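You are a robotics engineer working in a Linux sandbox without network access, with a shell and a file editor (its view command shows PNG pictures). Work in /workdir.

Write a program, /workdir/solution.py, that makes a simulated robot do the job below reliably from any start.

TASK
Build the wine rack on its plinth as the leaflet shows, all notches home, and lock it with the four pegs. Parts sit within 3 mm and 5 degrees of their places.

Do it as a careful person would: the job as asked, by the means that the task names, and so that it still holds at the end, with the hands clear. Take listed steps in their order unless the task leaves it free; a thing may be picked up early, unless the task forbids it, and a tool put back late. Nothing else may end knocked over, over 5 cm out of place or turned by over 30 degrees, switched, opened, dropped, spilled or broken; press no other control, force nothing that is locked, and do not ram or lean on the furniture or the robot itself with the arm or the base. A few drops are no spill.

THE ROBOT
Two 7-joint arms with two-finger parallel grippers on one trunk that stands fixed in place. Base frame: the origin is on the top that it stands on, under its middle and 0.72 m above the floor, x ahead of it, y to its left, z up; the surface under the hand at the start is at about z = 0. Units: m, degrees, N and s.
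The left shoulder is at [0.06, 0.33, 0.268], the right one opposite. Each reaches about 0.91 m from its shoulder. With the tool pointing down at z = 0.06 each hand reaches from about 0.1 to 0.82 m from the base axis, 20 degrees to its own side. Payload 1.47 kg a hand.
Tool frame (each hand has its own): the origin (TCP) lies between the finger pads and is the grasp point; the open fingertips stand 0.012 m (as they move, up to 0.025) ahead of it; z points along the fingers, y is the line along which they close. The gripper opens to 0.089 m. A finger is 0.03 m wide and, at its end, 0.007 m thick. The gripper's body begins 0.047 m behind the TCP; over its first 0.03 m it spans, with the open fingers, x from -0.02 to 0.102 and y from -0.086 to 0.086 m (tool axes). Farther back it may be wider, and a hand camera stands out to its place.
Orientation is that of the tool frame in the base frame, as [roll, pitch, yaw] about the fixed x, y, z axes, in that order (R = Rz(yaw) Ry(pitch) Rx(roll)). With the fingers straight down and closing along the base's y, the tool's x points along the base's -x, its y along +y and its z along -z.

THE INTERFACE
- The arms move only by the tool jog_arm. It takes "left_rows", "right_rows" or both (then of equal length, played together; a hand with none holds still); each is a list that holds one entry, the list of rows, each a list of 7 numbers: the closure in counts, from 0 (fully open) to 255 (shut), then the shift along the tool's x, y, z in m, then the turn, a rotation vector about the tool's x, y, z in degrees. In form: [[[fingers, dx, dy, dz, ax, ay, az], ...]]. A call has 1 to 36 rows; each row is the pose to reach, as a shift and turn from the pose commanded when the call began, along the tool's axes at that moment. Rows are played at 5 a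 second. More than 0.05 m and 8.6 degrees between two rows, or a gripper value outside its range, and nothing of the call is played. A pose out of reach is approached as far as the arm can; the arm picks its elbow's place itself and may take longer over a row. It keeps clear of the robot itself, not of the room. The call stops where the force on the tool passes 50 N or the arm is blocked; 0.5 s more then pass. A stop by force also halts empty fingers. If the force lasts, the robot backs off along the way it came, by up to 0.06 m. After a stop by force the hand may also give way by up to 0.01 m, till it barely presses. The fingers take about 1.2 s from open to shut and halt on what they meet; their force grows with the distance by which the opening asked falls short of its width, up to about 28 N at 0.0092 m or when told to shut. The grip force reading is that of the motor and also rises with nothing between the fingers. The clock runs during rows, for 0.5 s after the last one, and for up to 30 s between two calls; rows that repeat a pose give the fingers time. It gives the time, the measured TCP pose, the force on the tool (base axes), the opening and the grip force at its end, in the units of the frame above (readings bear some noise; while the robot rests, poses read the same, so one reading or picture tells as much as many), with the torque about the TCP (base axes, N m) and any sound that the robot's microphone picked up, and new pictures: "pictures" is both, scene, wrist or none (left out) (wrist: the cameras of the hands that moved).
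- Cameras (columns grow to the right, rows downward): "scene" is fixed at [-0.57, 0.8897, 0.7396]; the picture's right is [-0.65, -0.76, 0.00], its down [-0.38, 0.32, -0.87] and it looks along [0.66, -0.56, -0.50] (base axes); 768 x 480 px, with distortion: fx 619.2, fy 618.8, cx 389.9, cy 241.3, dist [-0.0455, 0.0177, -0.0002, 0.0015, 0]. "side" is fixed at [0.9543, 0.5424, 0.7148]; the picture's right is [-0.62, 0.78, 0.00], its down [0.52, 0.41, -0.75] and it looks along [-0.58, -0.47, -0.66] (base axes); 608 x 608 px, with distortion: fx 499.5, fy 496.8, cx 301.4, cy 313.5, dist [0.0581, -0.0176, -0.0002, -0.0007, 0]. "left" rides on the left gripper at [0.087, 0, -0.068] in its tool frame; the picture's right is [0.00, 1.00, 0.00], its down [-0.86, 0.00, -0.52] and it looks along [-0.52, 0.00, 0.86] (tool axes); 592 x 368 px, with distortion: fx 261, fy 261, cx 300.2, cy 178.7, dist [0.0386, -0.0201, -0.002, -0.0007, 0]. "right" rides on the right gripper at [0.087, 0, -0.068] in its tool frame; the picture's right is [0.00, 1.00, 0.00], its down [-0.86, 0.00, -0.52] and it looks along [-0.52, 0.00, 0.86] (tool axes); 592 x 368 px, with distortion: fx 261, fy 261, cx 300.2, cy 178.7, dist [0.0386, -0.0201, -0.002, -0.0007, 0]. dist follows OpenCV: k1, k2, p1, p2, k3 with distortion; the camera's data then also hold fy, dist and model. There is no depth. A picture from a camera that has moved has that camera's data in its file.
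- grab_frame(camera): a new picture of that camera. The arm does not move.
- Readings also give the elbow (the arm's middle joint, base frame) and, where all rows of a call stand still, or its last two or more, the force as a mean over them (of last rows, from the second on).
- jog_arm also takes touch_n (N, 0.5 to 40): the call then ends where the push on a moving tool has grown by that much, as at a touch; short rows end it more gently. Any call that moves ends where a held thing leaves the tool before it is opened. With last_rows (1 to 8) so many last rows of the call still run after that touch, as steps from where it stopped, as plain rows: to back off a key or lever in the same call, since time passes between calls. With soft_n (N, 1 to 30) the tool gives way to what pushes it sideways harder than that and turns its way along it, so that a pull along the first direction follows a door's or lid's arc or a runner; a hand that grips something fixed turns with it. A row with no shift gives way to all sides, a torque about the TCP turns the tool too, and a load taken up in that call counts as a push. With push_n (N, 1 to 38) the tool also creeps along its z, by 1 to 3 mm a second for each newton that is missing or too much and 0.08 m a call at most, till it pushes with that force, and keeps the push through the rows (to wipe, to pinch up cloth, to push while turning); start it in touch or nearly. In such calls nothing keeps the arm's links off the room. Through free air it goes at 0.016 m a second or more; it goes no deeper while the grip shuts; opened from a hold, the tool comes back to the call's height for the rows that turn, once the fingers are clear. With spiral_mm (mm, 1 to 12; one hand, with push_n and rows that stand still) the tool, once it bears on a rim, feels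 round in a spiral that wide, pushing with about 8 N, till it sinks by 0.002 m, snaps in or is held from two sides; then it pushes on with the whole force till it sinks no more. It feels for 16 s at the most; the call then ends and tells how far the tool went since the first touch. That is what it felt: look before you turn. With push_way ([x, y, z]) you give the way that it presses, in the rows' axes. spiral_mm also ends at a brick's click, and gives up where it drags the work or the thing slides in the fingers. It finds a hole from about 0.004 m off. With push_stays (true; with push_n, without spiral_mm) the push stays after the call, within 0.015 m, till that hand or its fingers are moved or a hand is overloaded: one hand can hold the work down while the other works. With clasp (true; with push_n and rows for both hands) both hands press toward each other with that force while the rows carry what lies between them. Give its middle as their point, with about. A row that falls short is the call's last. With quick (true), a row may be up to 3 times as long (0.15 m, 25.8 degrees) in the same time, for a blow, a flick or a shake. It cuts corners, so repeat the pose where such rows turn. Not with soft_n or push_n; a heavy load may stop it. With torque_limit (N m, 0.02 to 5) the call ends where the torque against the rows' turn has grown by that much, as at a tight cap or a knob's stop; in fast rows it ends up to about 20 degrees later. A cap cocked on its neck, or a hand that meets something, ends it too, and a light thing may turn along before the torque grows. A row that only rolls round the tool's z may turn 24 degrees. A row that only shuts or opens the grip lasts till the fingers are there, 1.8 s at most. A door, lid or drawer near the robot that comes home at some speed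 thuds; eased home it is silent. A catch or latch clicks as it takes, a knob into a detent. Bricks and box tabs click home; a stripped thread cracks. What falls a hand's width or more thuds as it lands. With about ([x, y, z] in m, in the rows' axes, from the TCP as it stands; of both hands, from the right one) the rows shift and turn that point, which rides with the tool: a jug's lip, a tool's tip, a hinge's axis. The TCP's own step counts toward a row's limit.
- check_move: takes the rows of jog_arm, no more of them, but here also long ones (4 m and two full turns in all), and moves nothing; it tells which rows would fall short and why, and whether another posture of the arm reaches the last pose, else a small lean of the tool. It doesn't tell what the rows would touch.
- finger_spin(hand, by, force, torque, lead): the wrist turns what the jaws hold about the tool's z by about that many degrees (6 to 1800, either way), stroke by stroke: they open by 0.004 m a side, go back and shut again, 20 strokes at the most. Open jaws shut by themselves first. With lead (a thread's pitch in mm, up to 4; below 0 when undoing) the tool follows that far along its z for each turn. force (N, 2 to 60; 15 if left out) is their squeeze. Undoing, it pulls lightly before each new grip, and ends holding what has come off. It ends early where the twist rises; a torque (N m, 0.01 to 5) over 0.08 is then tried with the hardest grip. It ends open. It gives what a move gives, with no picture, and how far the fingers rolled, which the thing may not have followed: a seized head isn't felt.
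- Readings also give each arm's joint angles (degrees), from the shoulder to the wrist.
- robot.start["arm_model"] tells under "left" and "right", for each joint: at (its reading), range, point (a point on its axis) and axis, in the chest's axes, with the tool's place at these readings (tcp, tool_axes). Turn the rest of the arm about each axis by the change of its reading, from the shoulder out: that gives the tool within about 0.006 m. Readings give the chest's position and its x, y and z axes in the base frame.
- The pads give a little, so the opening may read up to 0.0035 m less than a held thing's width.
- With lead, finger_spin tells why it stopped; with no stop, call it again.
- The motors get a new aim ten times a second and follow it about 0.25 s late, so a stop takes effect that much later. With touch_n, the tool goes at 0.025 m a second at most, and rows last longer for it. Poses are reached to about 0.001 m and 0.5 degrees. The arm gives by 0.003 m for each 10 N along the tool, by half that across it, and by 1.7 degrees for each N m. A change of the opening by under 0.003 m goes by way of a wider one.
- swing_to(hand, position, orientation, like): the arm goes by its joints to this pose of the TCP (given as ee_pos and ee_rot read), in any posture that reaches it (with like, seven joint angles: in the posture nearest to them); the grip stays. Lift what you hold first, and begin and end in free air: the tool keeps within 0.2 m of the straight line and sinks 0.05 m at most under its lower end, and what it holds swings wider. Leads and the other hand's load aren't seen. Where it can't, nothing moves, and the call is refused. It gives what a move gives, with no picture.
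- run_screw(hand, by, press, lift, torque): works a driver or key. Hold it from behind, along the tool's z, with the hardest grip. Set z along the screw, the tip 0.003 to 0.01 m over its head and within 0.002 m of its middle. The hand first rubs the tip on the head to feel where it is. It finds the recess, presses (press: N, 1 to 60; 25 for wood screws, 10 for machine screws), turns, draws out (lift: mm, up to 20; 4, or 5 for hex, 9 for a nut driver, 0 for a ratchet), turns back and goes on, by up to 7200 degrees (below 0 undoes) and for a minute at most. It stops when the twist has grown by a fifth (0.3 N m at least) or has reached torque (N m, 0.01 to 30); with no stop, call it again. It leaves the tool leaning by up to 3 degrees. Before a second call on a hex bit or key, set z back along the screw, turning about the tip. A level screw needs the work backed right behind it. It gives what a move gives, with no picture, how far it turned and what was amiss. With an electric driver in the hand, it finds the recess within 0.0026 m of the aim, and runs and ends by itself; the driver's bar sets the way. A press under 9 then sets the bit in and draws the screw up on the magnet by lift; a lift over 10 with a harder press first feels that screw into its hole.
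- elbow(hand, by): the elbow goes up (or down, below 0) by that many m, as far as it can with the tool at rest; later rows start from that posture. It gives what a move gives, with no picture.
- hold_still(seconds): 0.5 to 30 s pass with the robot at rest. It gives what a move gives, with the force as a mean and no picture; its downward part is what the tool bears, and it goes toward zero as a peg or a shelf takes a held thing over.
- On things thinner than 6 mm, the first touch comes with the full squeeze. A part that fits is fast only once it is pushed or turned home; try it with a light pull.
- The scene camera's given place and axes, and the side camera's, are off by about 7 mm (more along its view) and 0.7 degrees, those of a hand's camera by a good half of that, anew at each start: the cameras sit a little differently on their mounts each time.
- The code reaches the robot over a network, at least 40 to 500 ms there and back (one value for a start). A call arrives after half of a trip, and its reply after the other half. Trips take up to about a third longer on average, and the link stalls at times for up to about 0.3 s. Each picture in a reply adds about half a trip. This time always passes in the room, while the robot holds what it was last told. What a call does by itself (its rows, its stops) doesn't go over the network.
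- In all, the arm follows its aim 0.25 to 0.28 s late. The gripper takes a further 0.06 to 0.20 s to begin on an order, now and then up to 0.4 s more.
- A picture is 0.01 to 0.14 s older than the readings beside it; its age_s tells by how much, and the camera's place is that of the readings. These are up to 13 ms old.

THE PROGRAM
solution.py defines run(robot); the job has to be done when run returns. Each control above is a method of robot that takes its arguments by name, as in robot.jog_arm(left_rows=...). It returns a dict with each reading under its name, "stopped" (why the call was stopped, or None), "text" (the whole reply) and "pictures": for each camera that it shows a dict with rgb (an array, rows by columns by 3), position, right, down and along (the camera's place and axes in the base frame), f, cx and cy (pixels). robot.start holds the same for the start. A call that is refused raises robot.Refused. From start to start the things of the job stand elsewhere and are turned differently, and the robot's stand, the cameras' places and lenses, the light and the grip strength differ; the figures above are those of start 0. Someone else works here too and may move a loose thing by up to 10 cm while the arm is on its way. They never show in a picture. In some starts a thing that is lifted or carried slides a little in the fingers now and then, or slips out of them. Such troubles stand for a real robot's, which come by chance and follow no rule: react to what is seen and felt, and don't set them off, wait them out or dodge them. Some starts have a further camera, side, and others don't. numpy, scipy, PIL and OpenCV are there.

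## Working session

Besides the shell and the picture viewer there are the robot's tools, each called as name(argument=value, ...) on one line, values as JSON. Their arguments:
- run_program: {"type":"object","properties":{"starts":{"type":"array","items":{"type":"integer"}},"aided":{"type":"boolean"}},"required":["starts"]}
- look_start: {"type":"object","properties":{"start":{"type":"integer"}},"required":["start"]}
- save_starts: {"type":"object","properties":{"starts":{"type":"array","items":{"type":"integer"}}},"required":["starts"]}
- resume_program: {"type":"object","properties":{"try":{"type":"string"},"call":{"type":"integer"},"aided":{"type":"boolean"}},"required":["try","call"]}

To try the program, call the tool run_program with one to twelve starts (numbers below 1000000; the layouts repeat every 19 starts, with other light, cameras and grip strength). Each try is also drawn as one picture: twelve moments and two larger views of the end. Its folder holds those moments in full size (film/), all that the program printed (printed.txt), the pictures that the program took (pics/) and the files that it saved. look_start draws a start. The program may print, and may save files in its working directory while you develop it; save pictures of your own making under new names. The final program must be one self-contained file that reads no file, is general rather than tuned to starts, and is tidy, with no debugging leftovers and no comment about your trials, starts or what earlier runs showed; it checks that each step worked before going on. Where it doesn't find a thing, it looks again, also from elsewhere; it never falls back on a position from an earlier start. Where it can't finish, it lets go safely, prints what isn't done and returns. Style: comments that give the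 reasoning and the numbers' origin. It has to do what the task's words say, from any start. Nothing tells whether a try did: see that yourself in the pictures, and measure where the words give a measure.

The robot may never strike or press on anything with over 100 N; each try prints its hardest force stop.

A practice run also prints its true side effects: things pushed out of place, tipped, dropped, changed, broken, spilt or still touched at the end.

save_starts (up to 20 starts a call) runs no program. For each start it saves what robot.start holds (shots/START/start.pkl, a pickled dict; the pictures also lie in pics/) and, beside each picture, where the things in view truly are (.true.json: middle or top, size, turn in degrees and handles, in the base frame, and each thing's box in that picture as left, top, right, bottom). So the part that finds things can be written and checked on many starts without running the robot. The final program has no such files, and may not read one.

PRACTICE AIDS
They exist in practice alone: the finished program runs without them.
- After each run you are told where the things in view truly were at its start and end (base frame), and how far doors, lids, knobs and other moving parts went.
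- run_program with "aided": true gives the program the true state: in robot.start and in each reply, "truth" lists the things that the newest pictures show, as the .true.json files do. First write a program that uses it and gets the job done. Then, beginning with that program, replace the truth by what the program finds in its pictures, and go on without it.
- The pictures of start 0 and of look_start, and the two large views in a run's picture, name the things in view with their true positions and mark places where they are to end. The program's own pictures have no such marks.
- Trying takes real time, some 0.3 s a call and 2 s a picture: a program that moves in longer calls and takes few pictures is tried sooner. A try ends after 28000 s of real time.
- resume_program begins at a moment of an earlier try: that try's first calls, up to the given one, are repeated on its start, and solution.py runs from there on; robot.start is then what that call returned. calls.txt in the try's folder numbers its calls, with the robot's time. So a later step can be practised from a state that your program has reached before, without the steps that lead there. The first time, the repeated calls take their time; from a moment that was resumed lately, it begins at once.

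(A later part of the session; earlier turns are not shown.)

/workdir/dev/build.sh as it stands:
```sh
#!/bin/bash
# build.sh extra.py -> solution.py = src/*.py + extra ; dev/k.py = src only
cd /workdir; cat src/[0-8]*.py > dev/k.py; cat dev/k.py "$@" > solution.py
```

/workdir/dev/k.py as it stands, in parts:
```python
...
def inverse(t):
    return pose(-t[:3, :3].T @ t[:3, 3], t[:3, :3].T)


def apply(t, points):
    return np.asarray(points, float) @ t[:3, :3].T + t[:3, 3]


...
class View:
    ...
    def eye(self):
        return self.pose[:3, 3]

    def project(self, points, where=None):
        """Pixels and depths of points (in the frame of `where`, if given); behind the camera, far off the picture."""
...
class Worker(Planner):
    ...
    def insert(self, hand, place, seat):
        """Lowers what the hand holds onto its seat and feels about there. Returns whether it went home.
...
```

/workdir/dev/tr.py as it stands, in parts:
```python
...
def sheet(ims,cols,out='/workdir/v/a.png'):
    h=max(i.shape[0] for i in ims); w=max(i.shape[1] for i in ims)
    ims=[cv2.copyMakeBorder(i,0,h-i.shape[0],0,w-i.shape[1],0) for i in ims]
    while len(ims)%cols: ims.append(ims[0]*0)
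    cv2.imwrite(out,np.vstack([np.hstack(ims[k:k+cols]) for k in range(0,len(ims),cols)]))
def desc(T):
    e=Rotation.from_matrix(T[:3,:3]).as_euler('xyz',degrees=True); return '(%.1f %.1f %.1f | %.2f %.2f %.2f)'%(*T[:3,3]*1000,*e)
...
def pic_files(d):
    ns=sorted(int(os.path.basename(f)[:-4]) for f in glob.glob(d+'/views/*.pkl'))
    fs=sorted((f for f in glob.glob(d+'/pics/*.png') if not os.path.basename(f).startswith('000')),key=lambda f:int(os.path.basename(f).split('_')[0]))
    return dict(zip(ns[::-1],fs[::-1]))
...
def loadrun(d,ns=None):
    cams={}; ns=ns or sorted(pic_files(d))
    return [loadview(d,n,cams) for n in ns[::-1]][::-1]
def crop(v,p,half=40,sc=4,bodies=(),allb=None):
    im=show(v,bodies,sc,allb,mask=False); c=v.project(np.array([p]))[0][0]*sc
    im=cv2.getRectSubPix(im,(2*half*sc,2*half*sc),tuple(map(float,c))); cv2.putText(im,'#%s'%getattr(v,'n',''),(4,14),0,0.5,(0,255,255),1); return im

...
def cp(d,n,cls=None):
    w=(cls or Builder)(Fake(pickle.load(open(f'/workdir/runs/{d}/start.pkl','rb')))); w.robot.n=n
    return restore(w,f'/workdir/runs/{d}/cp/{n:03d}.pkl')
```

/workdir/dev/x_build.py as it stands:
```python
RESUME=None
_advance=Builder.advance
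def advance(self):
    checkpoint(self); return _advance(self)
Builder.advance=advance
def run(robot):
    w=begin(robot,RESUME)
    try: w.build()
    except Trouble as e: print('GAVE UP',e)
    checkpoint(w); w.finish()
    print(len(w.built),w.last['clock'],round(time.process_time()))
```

View /workdir/runs/027_start46/film.png

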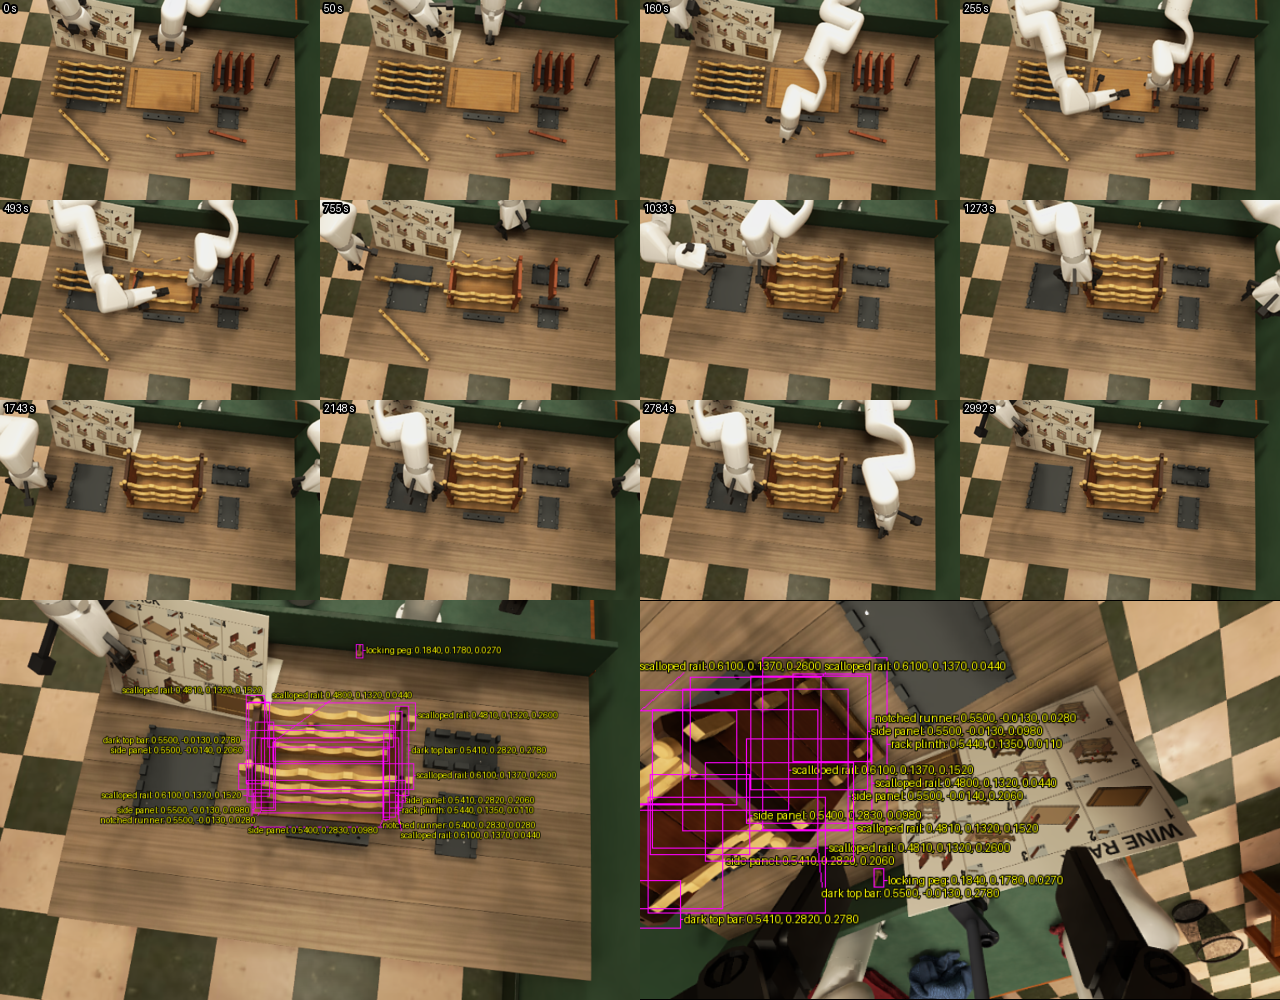

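```bash
cd /workdir && cat src/55_find.py && sed -n 1,120p src/50_sight.py
```

```text
# ---------------------------------------------------------------- finding things from scratch

class Map:
    """Level slices through a box of the room, on which the pictures are laid and averaged.

    What really lies at a slice's height falls on the same place in all pictures; all else is smeared."""

    UNSEEN = 0.3

    def __init__(self, frame, half, cell):
        self.cell, self.shape = cell, tuple(8 * math.ceil(h / cell / 4) for h in half[::-1])
        self.frame = frame @ shift(*((1 - np.array(self.shape[::-1])) * cell / 2))
        rows, columns = np.indices(np.array(self.shape) // 8 + 2) * 8 - 4.5
        self.coarse = np.stack([columns * cell, rows * cell, 0 * rows], -1)

    def slice(self, views, images, masks, z, unseen=UNSEEN):
        total, count = np.full(self.shape, 0.3 * unseen, np.float32), np.full(self.shape, 0.3, np.float32)
        for view, image, mask in zip(views, images, masks):
            pixels = view.project(self.coarse + z * Z, self.frame)[0].astype(np.float32)
            pixels = np.ascontiguousarray(cv2.resize(pixels, None, fx=8, fy=8)[8:-8, 8:-8])
            seen = cv2.remap(mask, pixels, None, cv2.INTER_NEAREST)
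            total += seen * cv2.remap(image, pixels, None, cv2.INTER_LINEAR)
            count += seen
        return total / count

    def place(self, row, column, yaw=0.0):
        return self.frame @ flat(column * self.cell, row * self.cell, 0, yaw)


def rim_probes(shape, cell):
    """Pairs of points just inside and outside a thing's rim as seen from above, at the height of its top there."""
    if shape is LEAFLET:  # its rim is that of the slanted board
        rim = [(s * 0.2115, h, s, 0) for s in (-1, 1) for h in np.linspace(0.02, 0.285, 10)]
        rim += [(x, 0.1525 + s * 0.1525, 0, s) for s in (-1, 1) for x in np.linspace(-0.19, 0.19, 12)]
        points, outward = np.moveaxis(np.reshape(rim, (-1, 2, 2)) @ np.array([X, LEAFLET_UP]), 1, 0)
        return points - 0.012 * outward, points + 0.018 * outward
    lows, highs, low, high = shape.boxes[..., 0], shape.boxes[..., 1], shape.low[:2], shape.high[:2]
    inner, outer = [], []
    for axis, side in itertools.product((0, 1), (-1, 1)):
        length = (high - low)[1 - axis]
        for along in np.linspace(-1, 1, round(math.sqrt(length / 0.0004))) * (length / 2 - 1.6 * cell):
            point, out = (low + high) / 2, side * np.eye(2)[axis]
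            point[1 - axis] += along
            point += out * ((high - low) / 2 - 1.6 * cell)
            under = ((lows[:, :2] <= point) & (point <= highs[:, :2])).all(1)
            if under.any():
                inner.append((*point, highs[under, 2].max()))
                outer.append((*(point + out * 3.8 * cell), highs[under, 2].max()))
    return np.array(inner), np.array(outer)


def upright_candidates(shape, views, frame, half, known, count):
    """The likeliest poses of an upright thing within a rectangle, best first, with their scores (1 would be perfect)."""
    cell = {LEAFLET: 0.006, PLINTH: 0.005, **{holder: 0.004 for holder in HOLDERS}}.get(shape, 0.0025)
    inner, outer = rim_probes(shape, cell)
    middle = shape.middle * (1, 1, 0)
    probes = np.vstack([inner, outer]) - middle
    span = np.linalg.norm(probes[:, :2], axis=1).max()
    area = Map(frame, np.array(half) + span + 2 * cell, cell)
    raised = 0.003 * (shape in LAYERS)  # a part stands on the table or 6 mm higher, in a holder
    heights, level = np.unique(np.round((probes[:, 2] + raised) / (3 * cell)) * 3 * cell, return_inverse=True)
    images, masks = [v.lit(shape.colour) for v in views], [v.mask_without(known, 0.001) for v in views]
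    volume = np.array([area.slice(views, images, masks, z) for z in heights])
    likely = volume[np.unique(level[:len(inner)])].max(0) > (0.25 if shape in HOLDERS else 0.35)
    border = math.ceil(span / cell) + 1
    rows, columns = np.array(np.nonzero(likely[border:-border, border:-border])) + border
    starts, values = rows * area.shape[1] + columns, volume.ravel()
    best, best_yaw = np.zeros(len(rows)), np.zeros(len(rows))
    for yaw in np.arange(0, 360 if shape is LEAFLET else 180, math.degrees(2.4 * cell / span)):
        steps = np.round(apply(turn(Z, yaw), probes)[:, :2] / cell).astype(int)
        steps = (level * area.shape[0] + steps[:, 1]) * area.shape[1] + steps[:, 0]
        hopeful = np.flatnonzero(values.take(starts[:, None] + steps[:len(inner):6]).mean(1) > 0.3)
        found = values.take(starts[hopeful, None] + steps)
        score = found[:, :len(inner)].mean(1) - found[:, len(inner):].mean(1)
        better = hopeful[score > best[hopeful]]
        best[better], best_yaw[better] = score[score > best[hopeful]], yaw
    out = []
    while len(out) < count and len(best) and best.max() > 0.15:
        i = best.argmax()
        where = area.place(rows[i], columns[i], best_yaw[i])
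        out.append((shift(z=raised) @ where @ shift(*-middle), best[i]))
        local = apply(turn(Z, -best_yaw[i]), np.c_[columns - columns[i], rows - rows[i], 0 * rows] * cell)
        best[(abs(local[:, :2]) < abs(probes[:, :2]).max(0)).all(1)] = 0
    return out


def tumbled_candidates(shape, views, frame, half, known, random):
    """The likeliest poses of a part that may stand, lean or lie anyhow, best first, with their scores.

    A point in space speaks for the part where the pictures show its colour and no known thing explains that, and
    against it where one shows another colour. Random poses are then jogged toward the points that speak for it."""
    area = Map(frame, half, 0.004)
    images, floors = [], []
    for view in views:
        floor, explained = expected(view, known, shape.colour)
        likely, fresh = view.colour(shape.colour), 1 - cv2.dilate(explained, np.ones((5, 5)))
        images.append(fresh * np.minimum(2 * likely, 1) - 2 * np.maximum(1 - 4 * likely, 0))
        floors.append(np.where(view.clear, floor, np.inf))
    top = 0.12 + max(b.middle[2] for b in known if b.shape in LAYERS + (PLINTH,))
    volume = np.array([area.slice(views, images, [np.uint8(floor < z) for floor in floors], z, -0.2)
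                       for z in np.arange(0, top, area.cell)])
    volume = np.pad(volume, 1, constant_values=-4)
    for body in known:  # nothing can be inside another thing
        relation = inverse(body.pose) @ area.frame @ shift(*[-area.cell] * 3)
        ends = apply(inverse(relation), box_corners(body.shape.bounds[None])[0])[:, ::-1] / area.cell
        block = tuple(map(slice, *np.clip([ends.min(0), ends.max(0) + 1], 0, volume.shape).astype(int)))
        if body.shape in KIT and body.shape is not LEAFLET:
            volume[block][body.shape.distance(apply(relation, np.mgrid[block].T[..., ::-1] * area.cell)).T < 0] = -4
    hot = np.argwhere(volume > 0.25)[:, ::-1] * area.cell
    if len(hot) < 100:
        return []
    probes = random.uniform(shape.low, shape.high, (600, 3))
    probes = probes[shape.distance(probes) < 0][:250] - shape.middle

    def score(centres, turns):
        cells = (centres[:, None] + probes @ turns.transpose(0, 2, 1)) / area.cell + 0.5
        return volume.take(np.ravel_multi_index(cells.astype(int).T[::-1], volume.shape, "clip")).mean(0)

    a, b = hot[random.integers(len(hot), size=(2, 40000))]
    pairs = np.flatnonzero(abs(np.linalg.norm(b - a, axis=1) / shape.high[0] - 1.2) < 0.8)[:6000]
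    along = unit(b - a)[pairs]
    across = unit(np.cross(along, random.normal(size=along.shape)))
    centres, turns = (a + b)[pairs] / 2, np.stack([along, across, np.cross(along, across)], -1)
    scores = score(centres, turns)
    for number in range(90):  # ever fewer poses take ever smaller steps, in the ways that the shape leaves unsure
        keep = np.argsort(-scores)[:max(300, int(2000 * 0.94 ** number))]
        centres, turns, scores = centres[keep], turns[keep], scores[keep]
        steps = random.normal(size=(len(keep), 6)) * (random.random((len(keep), 6)) < 0.4) * 0.98 ** number
        steps *= np.r_[0.02, 0.005, 0.008, 0.012 / shape.high[2], 0.02 / shape.high[0], 0.008 / shape.high[0]]
        trial = centres + np.einsum("nij,nj->ni", turns, steps[:, :3]), turns @ Rotation.from_rotvec(steps[:, 3:]).as_matrix()
        found = score(*trial)
        better = found > scores
        centres[better], turns[better], scores[better] = trial[0][better], trial[1][better], found[better]
    out, taken = [], np.empty((0, len(probes), 3))
    for i in np.argsort(-scores):
        where = area.frame @ pose(centres[i] - area.cell, turns[i])
        if len(out) < 40 and (np.linalg.norm(taken - apply(where, probes), axis=2).mean(1) > 0.005).all():
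            taken = np.vstack([taken, apply_all([where, where @ turn(Z, 180)], probes)])  # both ends are alike
            out.append((where @ shift(*-shape.middle), scores[i]))
    return out


def find_bench(views):
    """The rectangle that holds the most table top and the least green or floor, turned so that green lies where
    the partition and the wall are."""
    area = Map(shift(0.45, 0, 0), (1.4, 1.4), 0.01)
    masks = [v.clear for v in views]
    green = area.slice(views, [v.colour("green") for v in views], masks, 0, 0)
    top = area.slice(views, [sum(v.colour(c) for c in ("table", "yellow", "red")) for v in views], masks, 0, 0)
    size, best = area.shape[0], (0, None)
    for yaw in range(0, 180, 2):
        turned = cv2.getRotationMatrix2D(((size - 1) / 2,) * 2, yaw, 1)
        sums = cv2.blur(cv2.warpAffine(top - 3 * green, turned, (size, size)), (131, 79))  # half the floor is pale
        _, score, _, at = cv2.minMaxLoc(sums)
        if score > best[0]:
            column, row = cv2.invertAffineTransform(turned) @ (*at, 1)
            best = score, area.place(row, column, yaw)
    if best[0] < 0.25:
        return None
    beyond = np.array([(x, 0.44, 0) for x in np.linspace(-0.6, 0.6, 25)] + [(0.72, y, 0) for y in np.linspace(-0.35, 0.35, 15)])
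    return max((best[1], best[1] @ turn(Z, 180)),
               key=lambda t: sample(green, apply(inverse(area.frame) @ t, beyond)[:, :2] / area.cell).mean())


def peg_candidates(views, frame, half, known):
    """Pegs may lie, lean or stand, so a head is sought first, as a yellow ball, and then the shaft's way from it."""
    area = Map(frame, np.array(half) + 0.02, 0.0025)
    images, heights = [v.colour("yellow") for v in views], np.arange(0.009, 0.056, 0.007)
    # A yellow thing, or the leaflet's drawing of one, misleads from any height; others hide only what is lower.
    alike = [b for b in known if b.shape.colour == "yellow" or b.shape is LEAFLET]
    masks = [v.mask_without(alike, 0.002) & [v.mask_without(known, 0, z + 0.002) for z in heights] for v in views]
    radius = np.hypot(*np.mgrid[-7:8, -7:8]) * area.cell
    disc, ring = radius < 0.0075, (radius > 0.0125) & (radius < 0.0175)
    kernel = (disc / disc.sum() - ring / ring.sum()).astype(np.float32)
    heads = np.array([cv2.filter2D(area.slice(views, images, level, z, 0.1), -1, kernel)
                      for z, level in zip(heights, zip(*masks))])
    score = heads.max(0)
    peaks = np.argwhere((score > 0.25) & (score == cv2.dilate(score, np.ones((9, 9)))))
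    ways = np.array([(math.cos(a) * math.cos(b), math.sin(a) * math.cos(b), math.sin(b))
                     for b in np.radians(np.arange(-88, 30, 8)) for a in np.arange(0, 6.28, 0.12 / math.cos(b))])
    out = []
    for row, column in sorted(peaks, key=lambda at: -score[tuple(at)])[:16]:
        head = apply(area.place(row, column), heights[heads[:, row, column].argmax()] * Z)
        if any(body.distance(head[None])[0] < 0.002 for body in known):
            continue
        shafts = head + ways[:, None] * np.linspace(0.014, 0.042, 8)[:, None]
        total, count, level = 0.0, 0.6, abs(shafts[..., 2:] - heights).argmin(-1)
        for view, image, mask in zip(views, images, masks):
            pixels, (middle, depth) = view.project(shafts)[0], view.project(head[None])
            seen = mask.take(np.ravel_multi_index((level, *np.moveaxis(pixels + 0.5, -1, 0)[::-1].astype(int)), mask.shape, "clip"))
            seen = seen * (np.linalg.norm(pixels - middle, axis=-1) > 0.011 * view.focal[0] / depth)
            total, count = total + seen * sample(image, pixels), count + seen
        merit = (total / count).mean(1) - 20 * np.maximum(-0.002 - shafts[:, -1, 2], 0)  # no tip under the table
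        for body in known:
            if body.distance(head[None])[0] < 0.045:
                inside = body.distance(shafts).min(1) < -0.003
                standing = (ways[:, 2] < -0.99) * (body.shape is BLOCK)  # in a hole of the block, with its shaft unseen
                merit = np.where(inside, 0.6 * standing, merit)
        way = ways[merit.argmax()]
        across = unit(np.cross(Z, way))
        where = pose(head + 0.0065 * way, np.c_[across, np.cross(-way, across), -way])
        out.append((where, min(merit.max(), score[row, column])))
    return sorted(out, key=lambda item: -item[1])


# ---------------------------------------------------------------- pictures

# Each material as a chain of (log R/G, log G/B, log G), from lit to shaded, less the same three for the table top.
# Taken against the table, they hold for any colour cast and exposure.
COLOURS = {
    "table": [(-0.04, -0.01, 0.4), (0, 0, 0), (0.01, 0.01, -0.45), (0.02, 0.05, -0.9), (0.03, 0.08, -1.4)],
    "yellow": [(-0.09, 0.14, 0.65), (-0.03, 0.22, 0.42), (0.07, 0.26, 0.2), (0.12, 0.30, -0.2), (0.15, 0.37, -0.5),
               (0.20, 0.45, -0.9), (0.26, 0.50, -1.4)],
    "red": [(0.30, 0.06, 0.05), (0.42, 0.16, -0.35), (0.52, 0.26, -0.9), (0.58, 0.34, -1.3), (0.67, 0.25, -1.9),
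            (0.72, 0.12, -2.4)],
    "brown": [(0.09, -0.05, -0.55), (0.17, 0.02, -0.85), (0.25, 0.12, -1.2), (0.32, 0.22, -1.6), (0.30, 0.12, -2.3)],
    "grey": [(-0.22, -0.24, -0.3), (-0.20, -0.22, -0.8), (-0.15, -0.17, -1.3), (-0.06, -0.08, -2.0)],
    "white": [(-0.20, -0.22, 0.75), (-0.14, -0.14, 0.45), (-0.12, -0.10, 0.0)],
    "green": [(-0.46, -0.04, 0.1), (-0.50, 0.10, -0.6), (-0.45, 0.10, -1.3), (-0.19, 0.15, -0.9), (-0.19, 0.15, -0.4)],
}
TONE_LOW, TONE_STEP, TONE_COUNT = np.array([-0.7, -0.45, -2.8]), np.array([0.025, 0.025, 0.15]), (64, 48, 26)


def colour_tables():
    """For each material, how likely each cell of the tone space is to show it."""
    spread = np.array([0.035, 0.04, 0.22])
    cells = (np.indices(TONE_COUNT).reshape(3, -1).T * TONE_STEP + TONE_LOW) / spread
    far = []
    for chain in COLOURS.values():
        chain, least = np.array(chain) / spread, np.inf
        for a, b in zip(chain, chain[1:]):
            along = np.clip((cells - a) @ (b - a) / ((b - a) @ (b - a)), 0, 1)
            least = np.minimum(least, np.linalg.norm(cells - a - along[:, None] * (b - a), axis=1))
        far.append(least)
    likely = np.exp(-1.5 * np.array(far))
    return dict(zip(COLOURS, (likely / (likely.sum(0) + math.exp(-9))).astype(np.float32)))


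COLOUR_TABLES = colour_tables()
# Brightness and two differences of hue. These count double at an edge, since shadows make none.
OPPOSED = np.array([(1 / 3, 1 / 3, 1 / 3), (0.82, -0.82, 0), (0.47, 0.47, -0.94)], np.float32).T


def tones(rgb):
    r, g, b = np.moveaxis(np.log(rgb.astype(np.float32) + 6), -1, 0)  # 6 counts tame the grain in the dark
    return np.stack([r - g, g - b, g], -1)


def sample(image, pixels):
    """The image's values at pixel positions of any array shape."""
    flat_pixels = pixels.reshape(-1, 2).astype(np.float32)
    padded = np.zeros((-(-len(flat_pixels) // 512) * 512 or 512, 2), np.float32)
    padded[:len(flat_pixels)] = flat_pixels
    values = cv2.remap(image, padded.reshape(-1, 512, 2), None, cv2.INTER_LINEAR)
    return values.reshape(len(padded), -1)[:len(flat_pixels)].reshape(pixels.shape[:-1] + image.shape[2:])


def box_corners(boxes):
    return np.stack([boxes[:, (0, 1, 2), pick] for pick in itertools.product((0, 1), repeat=3)], 1)


class Camera:
    """What is learnt about a hand's camera: its given place on the hand, how far it is off that, the table's tone."""

    def __init__(self):
        self.given, self.error, self.known, self.table = [], np.eye(4), False, None

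    @property
    def mount(self):
        """The tool's reading is noisier than the camera's, so their relation is averaged over all pictures."""
        first = self.given[0]
        return first @ twist(np.mean([untwist(inverse(first) @ t) for t in self.given], 0))

    def learn_table(self, views):
        """The table's tone is the commonest one near that of pale wood under warm light."""
        found = np.vstack([tones(view.smooth[:230:4, ::4] / 256).reshape(-1, 3) for view in views])
        found = found[found[:, 2] > 3.9]
        centre = np.array([0.23, 0.29])
        for window in (0.14, 0.11, 0.08, 0.06, 0.05, 0.04, 0.04):
            near = np.linalg.norm(found[:, :2] - centre, axis=1) < window
            if near.sum() > 50:
                centre = np.median(found[near, :2], axis=0)
                self.table = np.median(found[near], axis=0)
        if self.table is None:
            raise Trouble("no table top in the pictures")


class View:
    """A picture from a hand's camera, with how far it sees past the robot's own parts (`free`, in steps of DEPTH)."""

    DEPTH = 0.004

    def __init__(self, picture, camera, tool, gap, balls):
        self.camera = camera
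        self.given = pose(picture["position"], np.array([picture[k] for k in ("right", "down", "along")]).T)
        camera.given.append(inverse(tool) @ self.given)
        self.tool = self.given @ inverse(camera.mount)
        self.focal = np.array([picture["f"], picture.get("fy", picture["f"])])
        self.centre, self.dist = np.array([picture["cx"], picture["cy"]]), picture.get("dist", [0] * 5)
        self.smooth = cv2.GaussianBlur(picture["rgb"].astype(np.uint16) * 256, (0, 0), 0.7)
        self._cells = None
        self.free = np.full(self.smooth.shape[:2], 255, np.uint8)
        pixels, depth = self.project(balls[:, :3])
        for i in np.argsort(balls[:, 3] - depth):
            if depth[i] > balls[i, 3] and pixels[i, 0] > -1e4:  # toward the picture's edge a ball shows as an ellipse
                stretch = np.linalg.norm(balls[i, :3] - self.eye) / depth[i]
                radius = (balls[i, 3] + 0.004) * self.focal[0] / depth[i] * stretch ** 0.7
                front = np.clip((depth[i] - balls[i, 3] - 0.01) / self.DEPTH, 0, 254)
                cv2.circle(self.free, tuple(int(v) for v in pixels[i]), int(radius), int(front), -1)
        self.blot_boxes(self.free, self.tool, finger_boxes(gap), 0.0015 if camera.known else 0.006)
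        self.free[:2] = self.free[-2:] = self.free[:, :2] = self.free[:, -2:] = 0

    @property
    def clear(self):
        return self.free // 255

    def shows(self, pixels, depth):
        """Whether the robot leaves the sight free at some pixels, up to a depth."""
        column, row = np.moveaxis(pixels + 0.5, -1, 0).astype(np.int32)
        free = self.free.take(np.ravel_multi_index((row, column), self.free.shape, "clip"))
        return free > np.clip(depth / self.DEPTH, 0, 254)

    @property
```

```bash
cd /workdir && cat > /tmp/a.py <<'E'
import sys; sys.path.insert(0,'/workdir/dev')
from tr import *
d='/workdir/runs/027_start46'
ns=[n for n in sorted(pic_files(d)) if 628<n<=718]
vs=loadrun(d,ns)
p=np.array([0.184,0.178,0.027])
ims=[]
for v in vs:
    px,dep=v.project(p[None])
    if 10<px[0,0]<580 and 10<px[0,1]<358 and dep[0]>0:
        print(v.n,v.hand,px.round(),dep.round(3),v.eye.round(3))
        ims.append(crop(v,p,30,5))
w=cp('027_start46',628)
print(desc(w.bench.pose),apply(inverse(w.bench.pose),p))
sheet(ims[:16],4)
E
dev/build.sh dev/x_common.py dev/x_build.py; python3 /tmp/a.py
```

```text
632 left [[309. 180.]] [0.387] [0.24  0.138 0.408]
635 left [[274. 178.]] [0.342] [0.091 0.138 0.355]
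638 left [[313. 175.]] [0.389] [ 0.239 -0.082  0.311]
641 left [[278. 166.]] [0.399] [0.463 0.138 0.311]
644 left [[340. 161.]] [0.339] [0.239 0.361 0.313]
663 left [[477. 132.]] [0.405] [0.432 0.289 0.439]
666 left [[155. 349.]] [0.47] [0.378 0.593 0.439]
679 left [[208. 206.]] [0.424] [0.336 0.068 0.438]
682 left [[575. 231.]] [0.435] [0.652 0.07  0.438]
685 left [[ 39. 329.]] [0.463] [0.718 0.371 0.439]
687 left [[230. 288.]] [0.451] [0.399 0.37  0.439]
703 right [[219. 318.]] [0.468] [ 0.413 -0.093  0.446]
710 left [[519. 152.]] [0.32] [0.328 0.25  0.411]
(564.5 150.2 0.1 | -0.11 0.01 90.00) [0.02778019 0.38044315 0.02761403]
```

View /workdir/v/a.png

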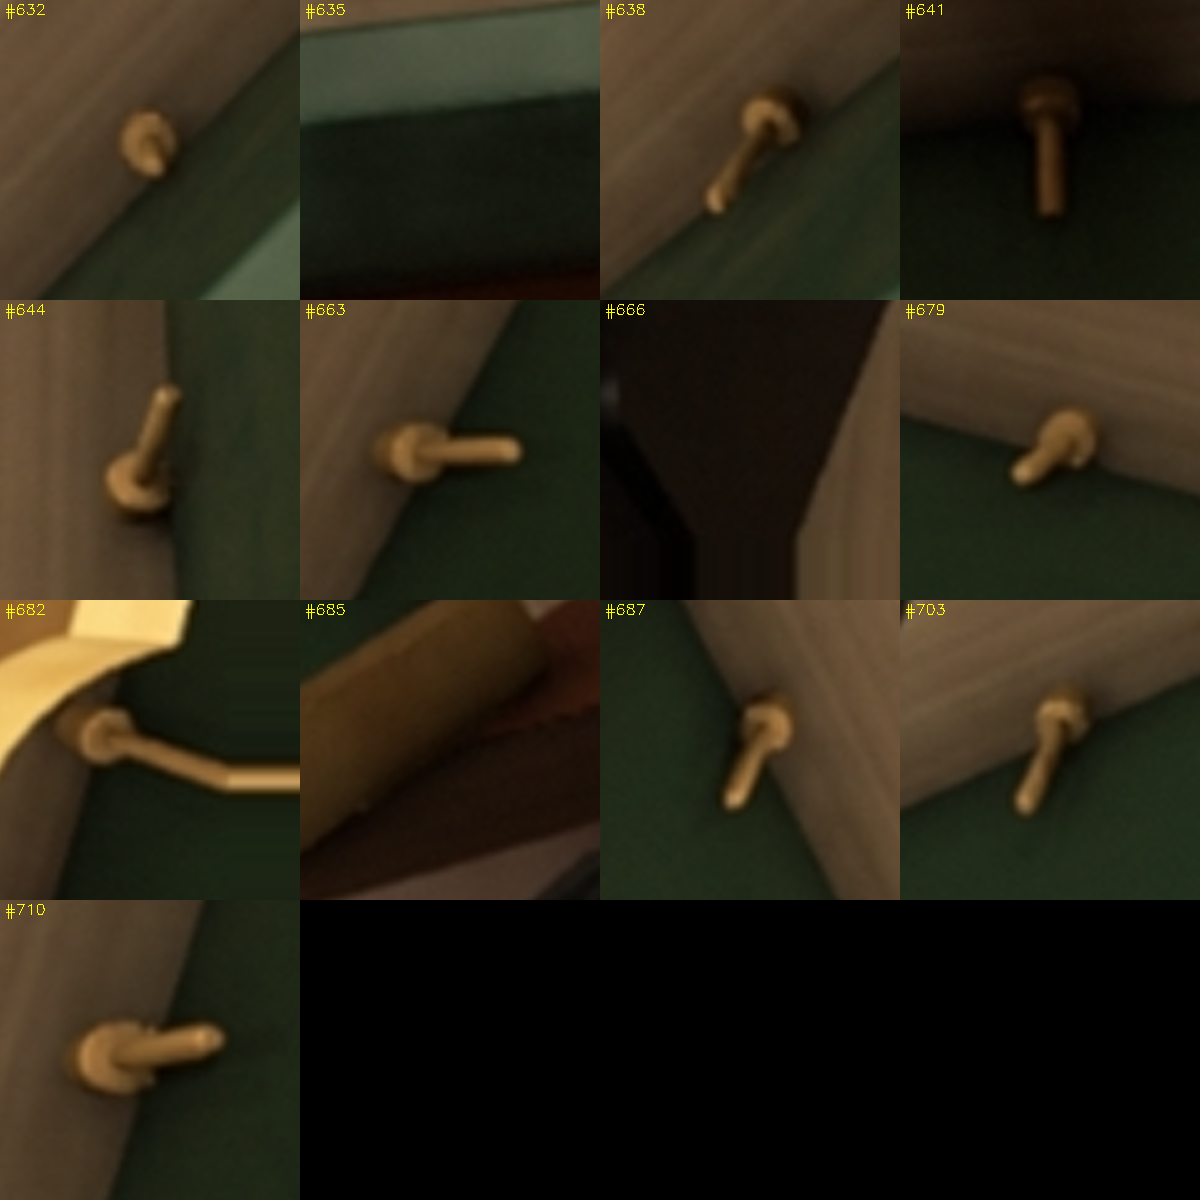

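```bash
cd /workdir && for d in runs/0{18,19,20,21,22,23,24,25,26,27}_*; do n=$(grep -c "slipped" $d/log.txt 2>/dev/null); if [ "${n:-0}" -gt 0 ]; then echo "== $d  $(tail -1 $d/printed.txt | cut -c1-60)"; grep -A12 "slipped" $d/log.txt | grep -E "slipped|found" | cut -c1-150; fi; done; ls runs | awk -F_ '{print $1}' | uniq -c | tail -12
```

```text
== runs/018_start13  4 1174.5 159
       TROUBLE the side panel at (0.396, -0.180, 0.309) slipped out of the right hand
== runs/018_start15  16 1271.0 166
       TROUBLE the rail at (0.350, 0.239, 0.075) slipped out of the right hand
== runs/018_start17  10 630.0 199
       TROUBLE the rail at (0.350, 0.139, 0.093) slipped out of the right hand
== runs/018_start4  11 807.4 72
       TROUBLE the rail at (0.202, 0.281, 0.114) slipped out of the right hand
 746.5 #355 found rail at (0.205, 0.284, 0.030) 0.752 0.785 414
== runs/020_start0  top bar True 185
       TROUBLE the side panel at (0.591, -0.075, 0.090) slipped out of the right hand
 222.8 #116 found side panel at (0.590, -0.068, 0.053) 0.759 0.758 618
       TROUBLE the top bar at (0.461, -0.521, 0.054) slipped out of the right hand
 281.2 #146 found top bar at (0.446, -0.551, 0.007) 0.759 0.753 378
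== runs/020_start1  side panel True 223
       TROUBLE the rail at (0.404, 0.698, 0.058) slipped out of the left hand
 185.9 #108 found rail at (0.401, 0.758, 0.007) 0.685 0.686 540
       TROUBLE the side panel at (0.273, 0.630, 0.082) slipped out of the left hand
== runs/020_start10  StopIteration
       TROUBLE the top bar at (0.146, 0.010, 0.054) slipped out of the right hand
 320.4 #178 found top bar at (0.114, 0.013, 0.006) 0.716 0.727 321
== runs/020_start7  runner True 218
       TROUBLE the side panel at (0.277, 0.069, 0.087) slipped out of the left hand
 181.0 #100 found side panel at (0.301, 0.085, 0.006) 0.680 0.680 596
       TROUBLE the runner at (0.252, 0.190, 0.052) slipped out of the left hand
 317.1 #169 found runner at (0.270, 0.190, 0.006) 0.772 0.760 397
== runs/021_start31  18 1028.9 107
       TROUBLE the side panel at (0.431, 0.386, 0.194) slipped out of the left hand
 444.9 #261 found side panel at (0.444, 0.387, 0.059) 0.731 0.726 512
== runs/022_start43  18 1427.8 285
       TROUBLE the rail at (0.307, 0.541, 0.100) slipped out of the left hand
 556.8 #348 found rail at (0.347, 0.539, 0.024) 0.734 0.741 813
       TROUBLE the top bar at (0.124, -0.084, 0.065) slipped out of the left hand
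 939.1 #556 found top bar at (0.094, -0.087, 0.007) 0.703 0.706 483
== runs/027_start44  18 1285.7 124
       TROUBLE the rail at (0.777, -0.240, 0.101) slipped out of the right hand
 692.3 #367 found rail at (0.750, -0.241, 0.039) 0.719 0.719 464
== runs/027_start46  16 2991.7 454
       TROUBLE the side panel at (0.484, 0.285, 0.408) slipped out of the left hand
 774.0 #404 found side panel at (0.474, 0.460, 0.078) 0.715 0.710 427
       TROUBLE the peg at (0.242, 0.141, 0.334) slipped out of the left hand
       TROUBLE not found again: peg
== runs/027_start53  TypeError: cannot unpack non-iterable NoneType object
       TROUBLE the runner at (0.361, -0.201, 0.064) slipped out of the right hand
== runs/027_start62  18 1439.9 160
       TROUBLE the runner at (0.565, -0.307, 0.072) slipped out of the right hand
 248.5 #130 found runner at (0.573, -0.307, 0.015) 0.734 0.739 373
       TROUBLE the side panel at (0.469, -0.087, 0.153) slipped out of the left hand
 451.4 #239 found side panel at (0.475, -0.087, 0.059) 0.762 0.753 515
      1 016
      1 017
     12 018
      6 019
      4 020
     12 021
     12 022
      1 023
      1 024
      1 025
      1 026
     12 027
```

```bash
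cd /workdir && sed -n 120,340p src/50_sight.py; cat src/20_kin.py | sed -n 1,95p
```

```text
    @property
    def pose(self):
        return self.given @ self.camera.error

    @property
    def eye(self):
        return self.pose[:3, 3]

    def project(self, points, where=None):
        """Pixels and depths of points (in the frame of `where`, if given); behind the camera, far off the picture."""
        local = apply(inverse(self.pose) if where is None else inverse(self.pose) @ where, points)
        depth = local[..., 2]
        x, y = local[..., 0] / np.maximum(depth, 1e-3), local[..., 1] / np.maximum(depth, 1e-3)
        k1, k2, p1, p2, k3 = self.dist
        r2 = np.minimum(x * x + y * y, 2.2)  # the lens model holds no farther than the picture's corners
        bend = 1 + r2 * (k1 + r2 * (k2 + r2 * k3))
        pixels = np.stack([x * bend + 2 * p1 * x * y + p2 * (r2 + 2 * x * x),
                           y * bend + p1 * (r2 + 2 * y * y) + 2 * p2 * x * y], -1) * self.focal + self.centre
        pixels[depth < 0.01] = -1e5
        return pixels, depth

    def blot_boxes(self, mask, where, boxes, margin, above=-np.inf):
        """Clears the mask where boxes show, or only what of them is above a height."""
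        corners = apply(where, box_corners(boxes + (-margin, margin)))
        pixels, depth = self.project(np.maximum(corners[corners[..., 2].max(1) > above], (-np.inf, -np.inf, above)))
        for corners, front in zip(pixels, depth > 0.01):
            if front.sum() > 2:
                cv2.fillConvexPoly(mask, cv2.convexHull(np.clip(corners[front], -5000, 5000).round().astype(np.int32)), 0)

    def mask_without(self, bodies, margin, above=-np.inf):
        mask = self.clear
        for body in bodies:
            self.blot_boxes(mask, body.pose, body.shape.boxes, margin, above)
        return mask

    def colour(self, name, pixels=None):
        """How likely the given pixels, or all, are to show a material."""
        if self._cells is None:
            cells = np.round((tones(self.smooth / 256) - self.camera.table - TONE_LOW) / TONE_STEP).astype(np.int32)
            self._cells = np.ravel_multi_index(np.moveaxis(cells, -1, 0), TONE_COUNT, mode="clip").astype(np.int32)
        if pixels is None:
            return COLOUR_TABLES[name].take(self._cells)
        column, row = np.moveaxis(pixels + 0.5, -1, 0).astype(np.int32)
        return COLOUR_TABLES[name].take(self._cells.take(row * self._cells.shape[1] + column, mode="clip"))

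    def lit(self, name):
        """The same, weighted toward the bright top faces, which alone lie at one height in all pictures."""
        top = {"yellow": 0.35, "red": -0.3, "brown": -0.7}.get(name)
        if top is None:
            return self.colour(name)
        green = self.smooth[..., 1].astype(np.float32) / 256 + 6
        return self.colour(name) * np.minimum(green / math.exp(self.camera.table[2] + top), 1.1)


# ---------------------------------------------------------------- fitting shapes to the edges in pictures

def meets(eye, points, boxes):
    """At what share of the way from an eye to each point (n, 3) each box (m, 3, 2) is met, as (m, n); 1 if it isn't.

    Eye and points may also be given once for each box."""
    enter, leave = 0.0, 1.0
    for axis in range(3):
        start = np.reshape(eye[..., axis], (-1, 1))
        scale = 1 / (points[..., axis] - start + 1e-12)
        a, b = (boxes[:, axis, :1] - start) * scale, (boxes[:, axis, 1:] - start) * scale
        enter, leave = np.maximum(enter, np.minimum(a, b)), np.minimum(leave, np.maximum(a, b))
    return np.where(enter < leave, enter, 1)


def expected(view, bodies, colour):
    """What a view would show of some bodies: how high the surface is at each pixel, and whether it has a colour."""
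    size = view.free.shape[::-1]
    pixels = np.indices(np.array(size[::-1]) // 2).reshape(2, -1).T[:, None, ::-1] * 2 + 0.5  # half size will do
    lens = np.vstack([np.c_[np.diag(view.focal), view.centre], Z])
    rays = cv2.undistortPoints(pixels, lens, np.array(view.dist, float))[:, 0]
    ends = apply(view.pose, 2 * np.c_[rays, np.ones(len(rays))])
    share, coloured = np.ones(len(ends)), np.zeros(len(ends))
    for body in bodies:
        line = apply(inverse(body.pose), np.vstack([view.eye, ends]))
        near = np.flatnonzero(meets(line[0], line[1:], body.shape.bounds[None])[0] < share)
        met = meets(line[0], line[1:][near], body.shape.boxes).min(0)
        coloured[near[met < share[near]]] = body.shape.colour == colour
        share[near] = np.minimum(share[near], met)
    height = view.eye[2] + share * (ends[:, 2] - view.eye[2])
    return [cv2.resize(image.reshape(size[1] // 2, -1).astype(np.float32), size) for image in (height, coloured)]


def in_sight(view, body, points, bodies):
    """Which points on a body the view shows: inside its mask and behind nothing."""
    seen = view.shows(*view.project(points, body.pose))
    if seen.any():
        blockers = [body] + [b for b in bodies if b is not body]
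        poses = np.array([b.pose for b in blockers])
        ends = apply(body.pose, points[seen])
        line = np.vstack([view.eye, ends + 0.002 * unit(view.eye - ends)])  # stops short of the body's own skin
        local = (line - poses[:, None, :3, 3]) @ poses[:, :3, :3]
        near = meets(local[:, 0], local[:, 1:], np.array([b.shape.bounds for b in blockers])) < 1
        hidden = np.zeros(len(ends), bool)
        for i in np.flatnonzero(near.any(1)):
            boxes = blockers[i].shape.boxes + np.array([0.0004, -0.0004]) * (i == 0)
            hidden[near[i]] |= meets(local[i, 0], local[i, 1:][near[i]], boxes).min(0) < 1
        seen[seen] = ~hidden
    return seen


class Outline:
    """The edges of one body that one view should show, and what the picture shows across them."""

    def __init__(self, view, body, bodies, leader=None):
        self.view, self.body, self.leader = view, body, leader or body
        eye = apply(inverse(body.pose), view.eye)
        marks = body.shape.marks_from(eye)
        facing = (unit(eye - marks[:, :3])[:, None] * marks[:, 6:].reshape(-1, 2, 3)).sum(2)
        keep = ~((facing > 0) & (facing < 0.12)).any(1)  # the two edges of a face seen that flat blur into one
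        keep[keep] = in_sight(view, body, marks[keep, :3], bodies)
        self.marks, facing = marks[keep], facing[keep]
        self.crease = (facing > 0).all(1)
        normals = self.marks[:, 6:].reshape(-1, 2, 3)
        rise = normals @ body.pose[2, :3]
        # The face that counts is the one in sight, or of two the upper one, which is the brighter.
        first = np.where(self.crease, rise[:, 0] >= rise[:, 1], facing[:, 0] > 0)[:, None]
        face, rest = np.where(first, normals[:, 0], normals[:, 1]), np.where(first, normals[:, 1], normals[:, 0])
        self.off_face = unit(rest - face * (rest * face).sum(1, keepdims=True))
        self.shaded = self.crease & (abs(rise[:, 0] - rise[:, 1]) > 0.6)

    def measure(self, reach):
        """Looks `reach` pixels to both sides of each mark and keeps the three best edges there."""
        view, where, points = self.view, self.body.pose, self.marks[:, :3]
        triples = np.array([points, points + 1e-4 * self.marks[:, 3:6], points + 1e-4 * self.off_face])
        (pixels, ahead, outside), depth = view.project(triples, where)
        normal = unit((ahead - pixels)[:, ::-1] * (1, -1))
        normal *= np.where(((outside - pixels) * normal).sum(1) < 0, -1, 1)[:, None]
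        steps = np.arange(-2 * reach - 4, 2 * reach + 5) / 2
        across = pixels[:, None] + steps[:, None] * normal[:, None]
        rgb = sample(view.smooth, across).astype(np.float32)
        slope = (rgb[:, 4:-2] - rgb[:, 2:-4]) / (rgb[..., 1].mean(1)[:, None, None] + 20 * 256) @ OPPOSED
        strength = np.sqrt(np.einsum("nsc,nsc->ns", slope, slope))
        left, middle, right = strength[:, :-2], strength[:, 1:-1], strength[:, 2:]
        offsets = steps[4:-4] + 0.25 * np.clip((right - left) / np.maximum(2 * middle - left - right, 1e-6), -1, 1)
        own, clear = view.colour(self.body.shape.colour, across), view.shows(across, depth[0, :, None])
        inner, outer = own[:, :-8], own[:, 8:]
        fitting = np.where(self.crease[:, None], np.minimum(inner, outer), inner * (1 - 0.5 * outer))
        weights = (middle >= left) & (middle > right) & clear[:, :-8] & clear[:, 8:]
        weights = weights * middle ** 2 / (middle ** 2 + 0.06 ** 2) * (0.15 + 0.85 * fitting)
        weights *= np.where(self.shaded[:, None] & (slope[:, 1:-1, 0] > 0), 0.2, 1)
        best = np.argsort(-weights, axis=1)[:, :3]
        self.offsets, self.weights = np.take_along_axis(offsets, best, 1), np.take_along_axis(weights, best, 1)
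        # How each mark moves along its normal with a twist of the body that leads it, and with one of the camera.
        relation, points = inverse(view.pose) @ self.leader.pose, apply(inverse(self.leader.pose) @ where, points)
        local = apply(relation, points)
        pull = np.c_[normal, -(normal * local[:, :2]).sum(1) / local[:, 2]] * view.focal[0] / local[:, 2:]
        on_body = pull @ relation[:3, :3]
        self.rows = np.c_[on_body, np.cross(points, on_body), -pull, -np.cross(local, pull)]

    def wanted(self, motion, blur):
        """How far each mark should move after a motion of body and camera, and how sure that is."""
        share = self.weights * np.exp(-0.5 * ((self.offsets - (self.rows @ motion)[:, None]) / blur) ** 2)
        total = share.sum(1)
        return (share * self.offsets).sum(1) / (total + 1e-9), total / (total + 0.15)


def play(along, across, up, roll, pitch, yaw):
    """How far a pose may be off, in mm and degrees about its own axes, as weights for a fit."""
    return np.diag(1 / np.r_[np.array([along, across, up]) / 1000, np.radians([roll, pitch, yaw])] ** 2)


def about(weights, relation):
    """Weights that were meant in another frame, for a body that has the pose `relation` in that frame."""
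    r = relation[:3, :3]
    change = np.block([[r, np.cross(np.eye(3), relation[:3, 3]) @ r], [0 * r, r]])
    return change.T @ weights @ change


# The share of a body's marks that found an edge, their number, and the share among those that fix its least sure axis.
Match = collections.namedtuple("Match", "share count weakest")


def fit(priors, views, bodies, reach=6, cameras=False):
    """Moves bodies, and with `cameras` the cameras' mounts too, till their edges lie on those in the views.

    `priors` gives each body a pose that it is drawn to and the weights of that pull. Marks take all edges within
    reach into account at first and then ever fewer. Returns a Match for each body."""
    free = list(priors) + list({view.camera: None for view in views})
    pulls = list(priors.values()) + [(np.eye(4), play(4, 4, 4, 0.4, 0.4, 0.4))] * (len(free) - len(priors))
    size = 6 * len(free) if cameras else 6 * len(priors)
    members = [(b, b) for b in priors] + [(b, b.base) for b in bodies if b.base in priors]
    weights, outlines = block_diag(*[w for _, w in pulls]), []
    for stage, near in enumerate((reach, max(3, reach // 2), 3)):
        if stage < 2:
            outlines = [o for o in (Outline(v, b, bodies, leader) for b, leader in members for v in views) if len(o.marks) > 3]
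        slots = [np.r_[np.arange(6) + 6 * free.index(o.leader), np.arange(6) + 6 * free.index(o.view.camera)] for o in outlines]
        for outline in outlines:
            outline.measure(near)
        now = [thing.pose if thing in priors else thing.error for thing in free]
        off = np.concatenate([untwist(inverse(t) @ home) for t, (home, _) in zip(now, pulls)])
        motion = np.zeros(6 * len(free))
        for blur in np.geomspace(0.6 * near if stage < 2 else 1.0, 0.8 if stage < 2 else 0.6, 7 if stage < 2 else 3):
            normal, target = weights.copy(), weights @ off
            for outline, slot in zip(outlines, slots):
                wanted, sure = outline.wanted(motion[slot], blur)
                weighted = outline.rows.T * sure / (1 + blur ** 2)
                normal[np.ix_(slot, slot)] += weighted @ outline.rows
                target[slot] += weighted @ wanted
            motion[:size] = np.linalg.solve(normal[:size, :size], target[:size])
        for thing, step in zip(free, motion.reshape(-1, 6)):
            if thing in priors:
                thing.pose = thing.pose @ twist(step)
            else:
                thing.error = thing.error @ twist(step)
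    found = {body: [np.zeros((0, 4))] for body in priors}
    for outline, slot in zip(outlines, slots):
        found[outline.leader].append(np.c_[outline.wanted(motion[slot], 0.7)[1], unit(outline.rows[:, :3]) ** 2])
    found = {body: np.vstack(marks) for body, marks in found.items()}
    return {body: Match(m[:, 0].sum() / max(len(m), 1), len(m), ((m[:, 0] @ m[:, 1:] + 0.5) / (m[:, 1:].sum(0) + 1)).min())
            for body, m in found.items()}


# ---------------------------------------------------------------- kinematics

def spin(axis, radians):
    """Rotation matrices about one axis for an array of angles."""
    k = np.cross(np.eye(3), axis)
    a = np.asarray(radians)[..., None, None]
    return np.eye(3) + np.sin(a) * k + (1 - np.cos(a)) * (k @ k)


class Arm:
    """One arm's geometry, taken from arm_model and turned back to all joints at zero (stretched upward).

    The robot's own solver lets the elbow drift on long turns, so postures are chosen here, always with
    the elbow in the upright plane through the shoulder (third joint at zero)."""

    def __init__(self, model, chest):
        self.limits = np.array(model["range"], float)
        t, axes, points = chest, [], []
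        for at, point, axis in zip(model["at"], model["point"], model["axis"]):
            axes.append(np.round(t[:3, :3] @ axis))  # at zero each axis lies along one of the base's
            points.append(apply(t, point))
            t = t @ shift(*point) @ turn(unit(np.array(axis)), -at) @ inverse(shift(*point))
        self.axes, self.points = np.array(axes), np.array(points)
        self.tool = pose(apply(t, model["tcp"]), np.round(t[:3, :3] @ np.array(model["tool_axes"]).T))
        self.shoulder = self.points[1]
        self.upper, self.fore = self.points[3] - self.points[1], self.points[5] - self.points[3]
        self.offset, _, self.length = self.tool[:3, 3] - self.points[5]

    def links(self, q):
        """For postures (n, 7): how each link has moved from its place at zero, (n, 7, 4, 4)."""
        q = np.radians(np.atleast_2d(q))
        out, t = np.zeros((len(q), 7, 4, 4)), np.eye(4)
        for j in range(7):
            step = np.tile(np.eye(4), (len(q), 1, 1))
            step[:, :3, :3] = spin(self.axes[j], q[:, j])
            step[:, :3, 3] = self.points[j] - step[:, :3, :3] @ self.points[j]
            out[:, j] = t = t @ step
        return out

    def forward(self, q):
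        return self.links(q)[:, 6] @ self.tool

    def _reach(self, wrist):
        """First, second and fourth joint (radians) for wrist centres, and the cosine of the elbow's bend."""
        d = wrist - self.shoulder
        a, b = np.linalg.norm(self.upper), np.linalg.norm(self.fore)
        lean_a, lean_b = math.atan2(self.upper[0], self.upper[2]), math.atan2(self.fore[0], self.fore[2])
        cosine = ((d ** 2).sum(-1) - a * a - b * b) / (2 * a * b)
        bend = np.arccos(np.clip(cosine, -1, 1))
        lift = np.arctan2(np.hypot(d[..., 0], d[..., 1]), d[..., 2])
        lift = lift - np.arctan2(b * np.sin(bend), a + b * np.cos(bend))
        return np.arctan2(d[..., 1], d[..., 0]), lift - lean_a, bend + lean_a - lean_b, cosine

    def postures(self, tool):
        """All postures for a tool pose that keep clear of joint ends and singular places.

        The wrist centre lies on a circle round the tool's axis; it is right where the forearm lies in
        the plane of that axis and the centre, which a scan round the circle finds."""
        r, z = tool[:3, :3], tool[:3, 2]

        def trial(angle):
            out = np.cos(angle)[:, None] * r[:, 0] + np.sin(angle)[:, None] * r[:, 1]
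            q1, q2, q4, cosine = self._reach(tool[:3, 3] - self.length * z - self.offset * out)
            forearm = np.c_[np.sin(q2 + q4) * np.cos(q1), np.sin(q2 + q4) * np.sin(q1), np.cos(q2 + q4)]
            across = np.cos(angle)[:, None] * r[:, 1] - np.sin(angle)[:, None] * r[:, 0]
            return (forearm * across).sum(1), q1, q2, q4, cosine, forearm, out, across

        angle = np.linspace(-np.pi, np.pi, 121) + 1e-4
        miss = trial(angle)[0]
        i = np.flatnonzero(miss[:-1] * miss[1:] < 0)
        angle = angle[i] + (angle[1] - angle[0]) * miss[i] / (miss[i] - miss[i + 1])
        miss, q1, q2, q4, cosine, forearm, out, across = trial(angle)
        level = np.c_[-np.sin(q1), np.cos(q1), 0 * q1]
        q5 = np.arctan2((np.cross(level, across) * forearm).sum(1), (level * across).sum(1))
        q6 = np.arctan2(-(forearm * out).sum(1), forearm @ z)
        q7 = math.atan2(self.tool[1, 0], self.tool[0, 0]) + angle
        q = np.degrees(np.c_[q1, q2, 0 * q1, q4, q5, q6, -q7]) * self.axes.sum(1)
        q[:, 6] = wrap(q[:, 6])
        good = (cosine < 0.965) & (cosine > -1) & (abs(miss) < 0.01)  # the elbow is bent by 15 degrees or more
        # Where the wrist passes through straight, swing_to may end with the elbow anywhere; so it bends one way only.
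        good &= (q[:, 5] > 15) & (q[:, 5] < 150) & (abs(q[:, 4]) < 130)
        good &= ((q > self.limits[:, 0] + 6) & (q < self.limits[:, 1] - 6)).all(1)
        return q[good]

    def posture(self, tool, near=None):
        """The posture nearest to another, else the one with the least rolled forearm; None out of reach."""
        found = self.postures(tool)
        if not len(found):
            return None
        return found[np.argmin(abs(found[:, 4]) if near is None else abs(found - near).sum(1))]
```

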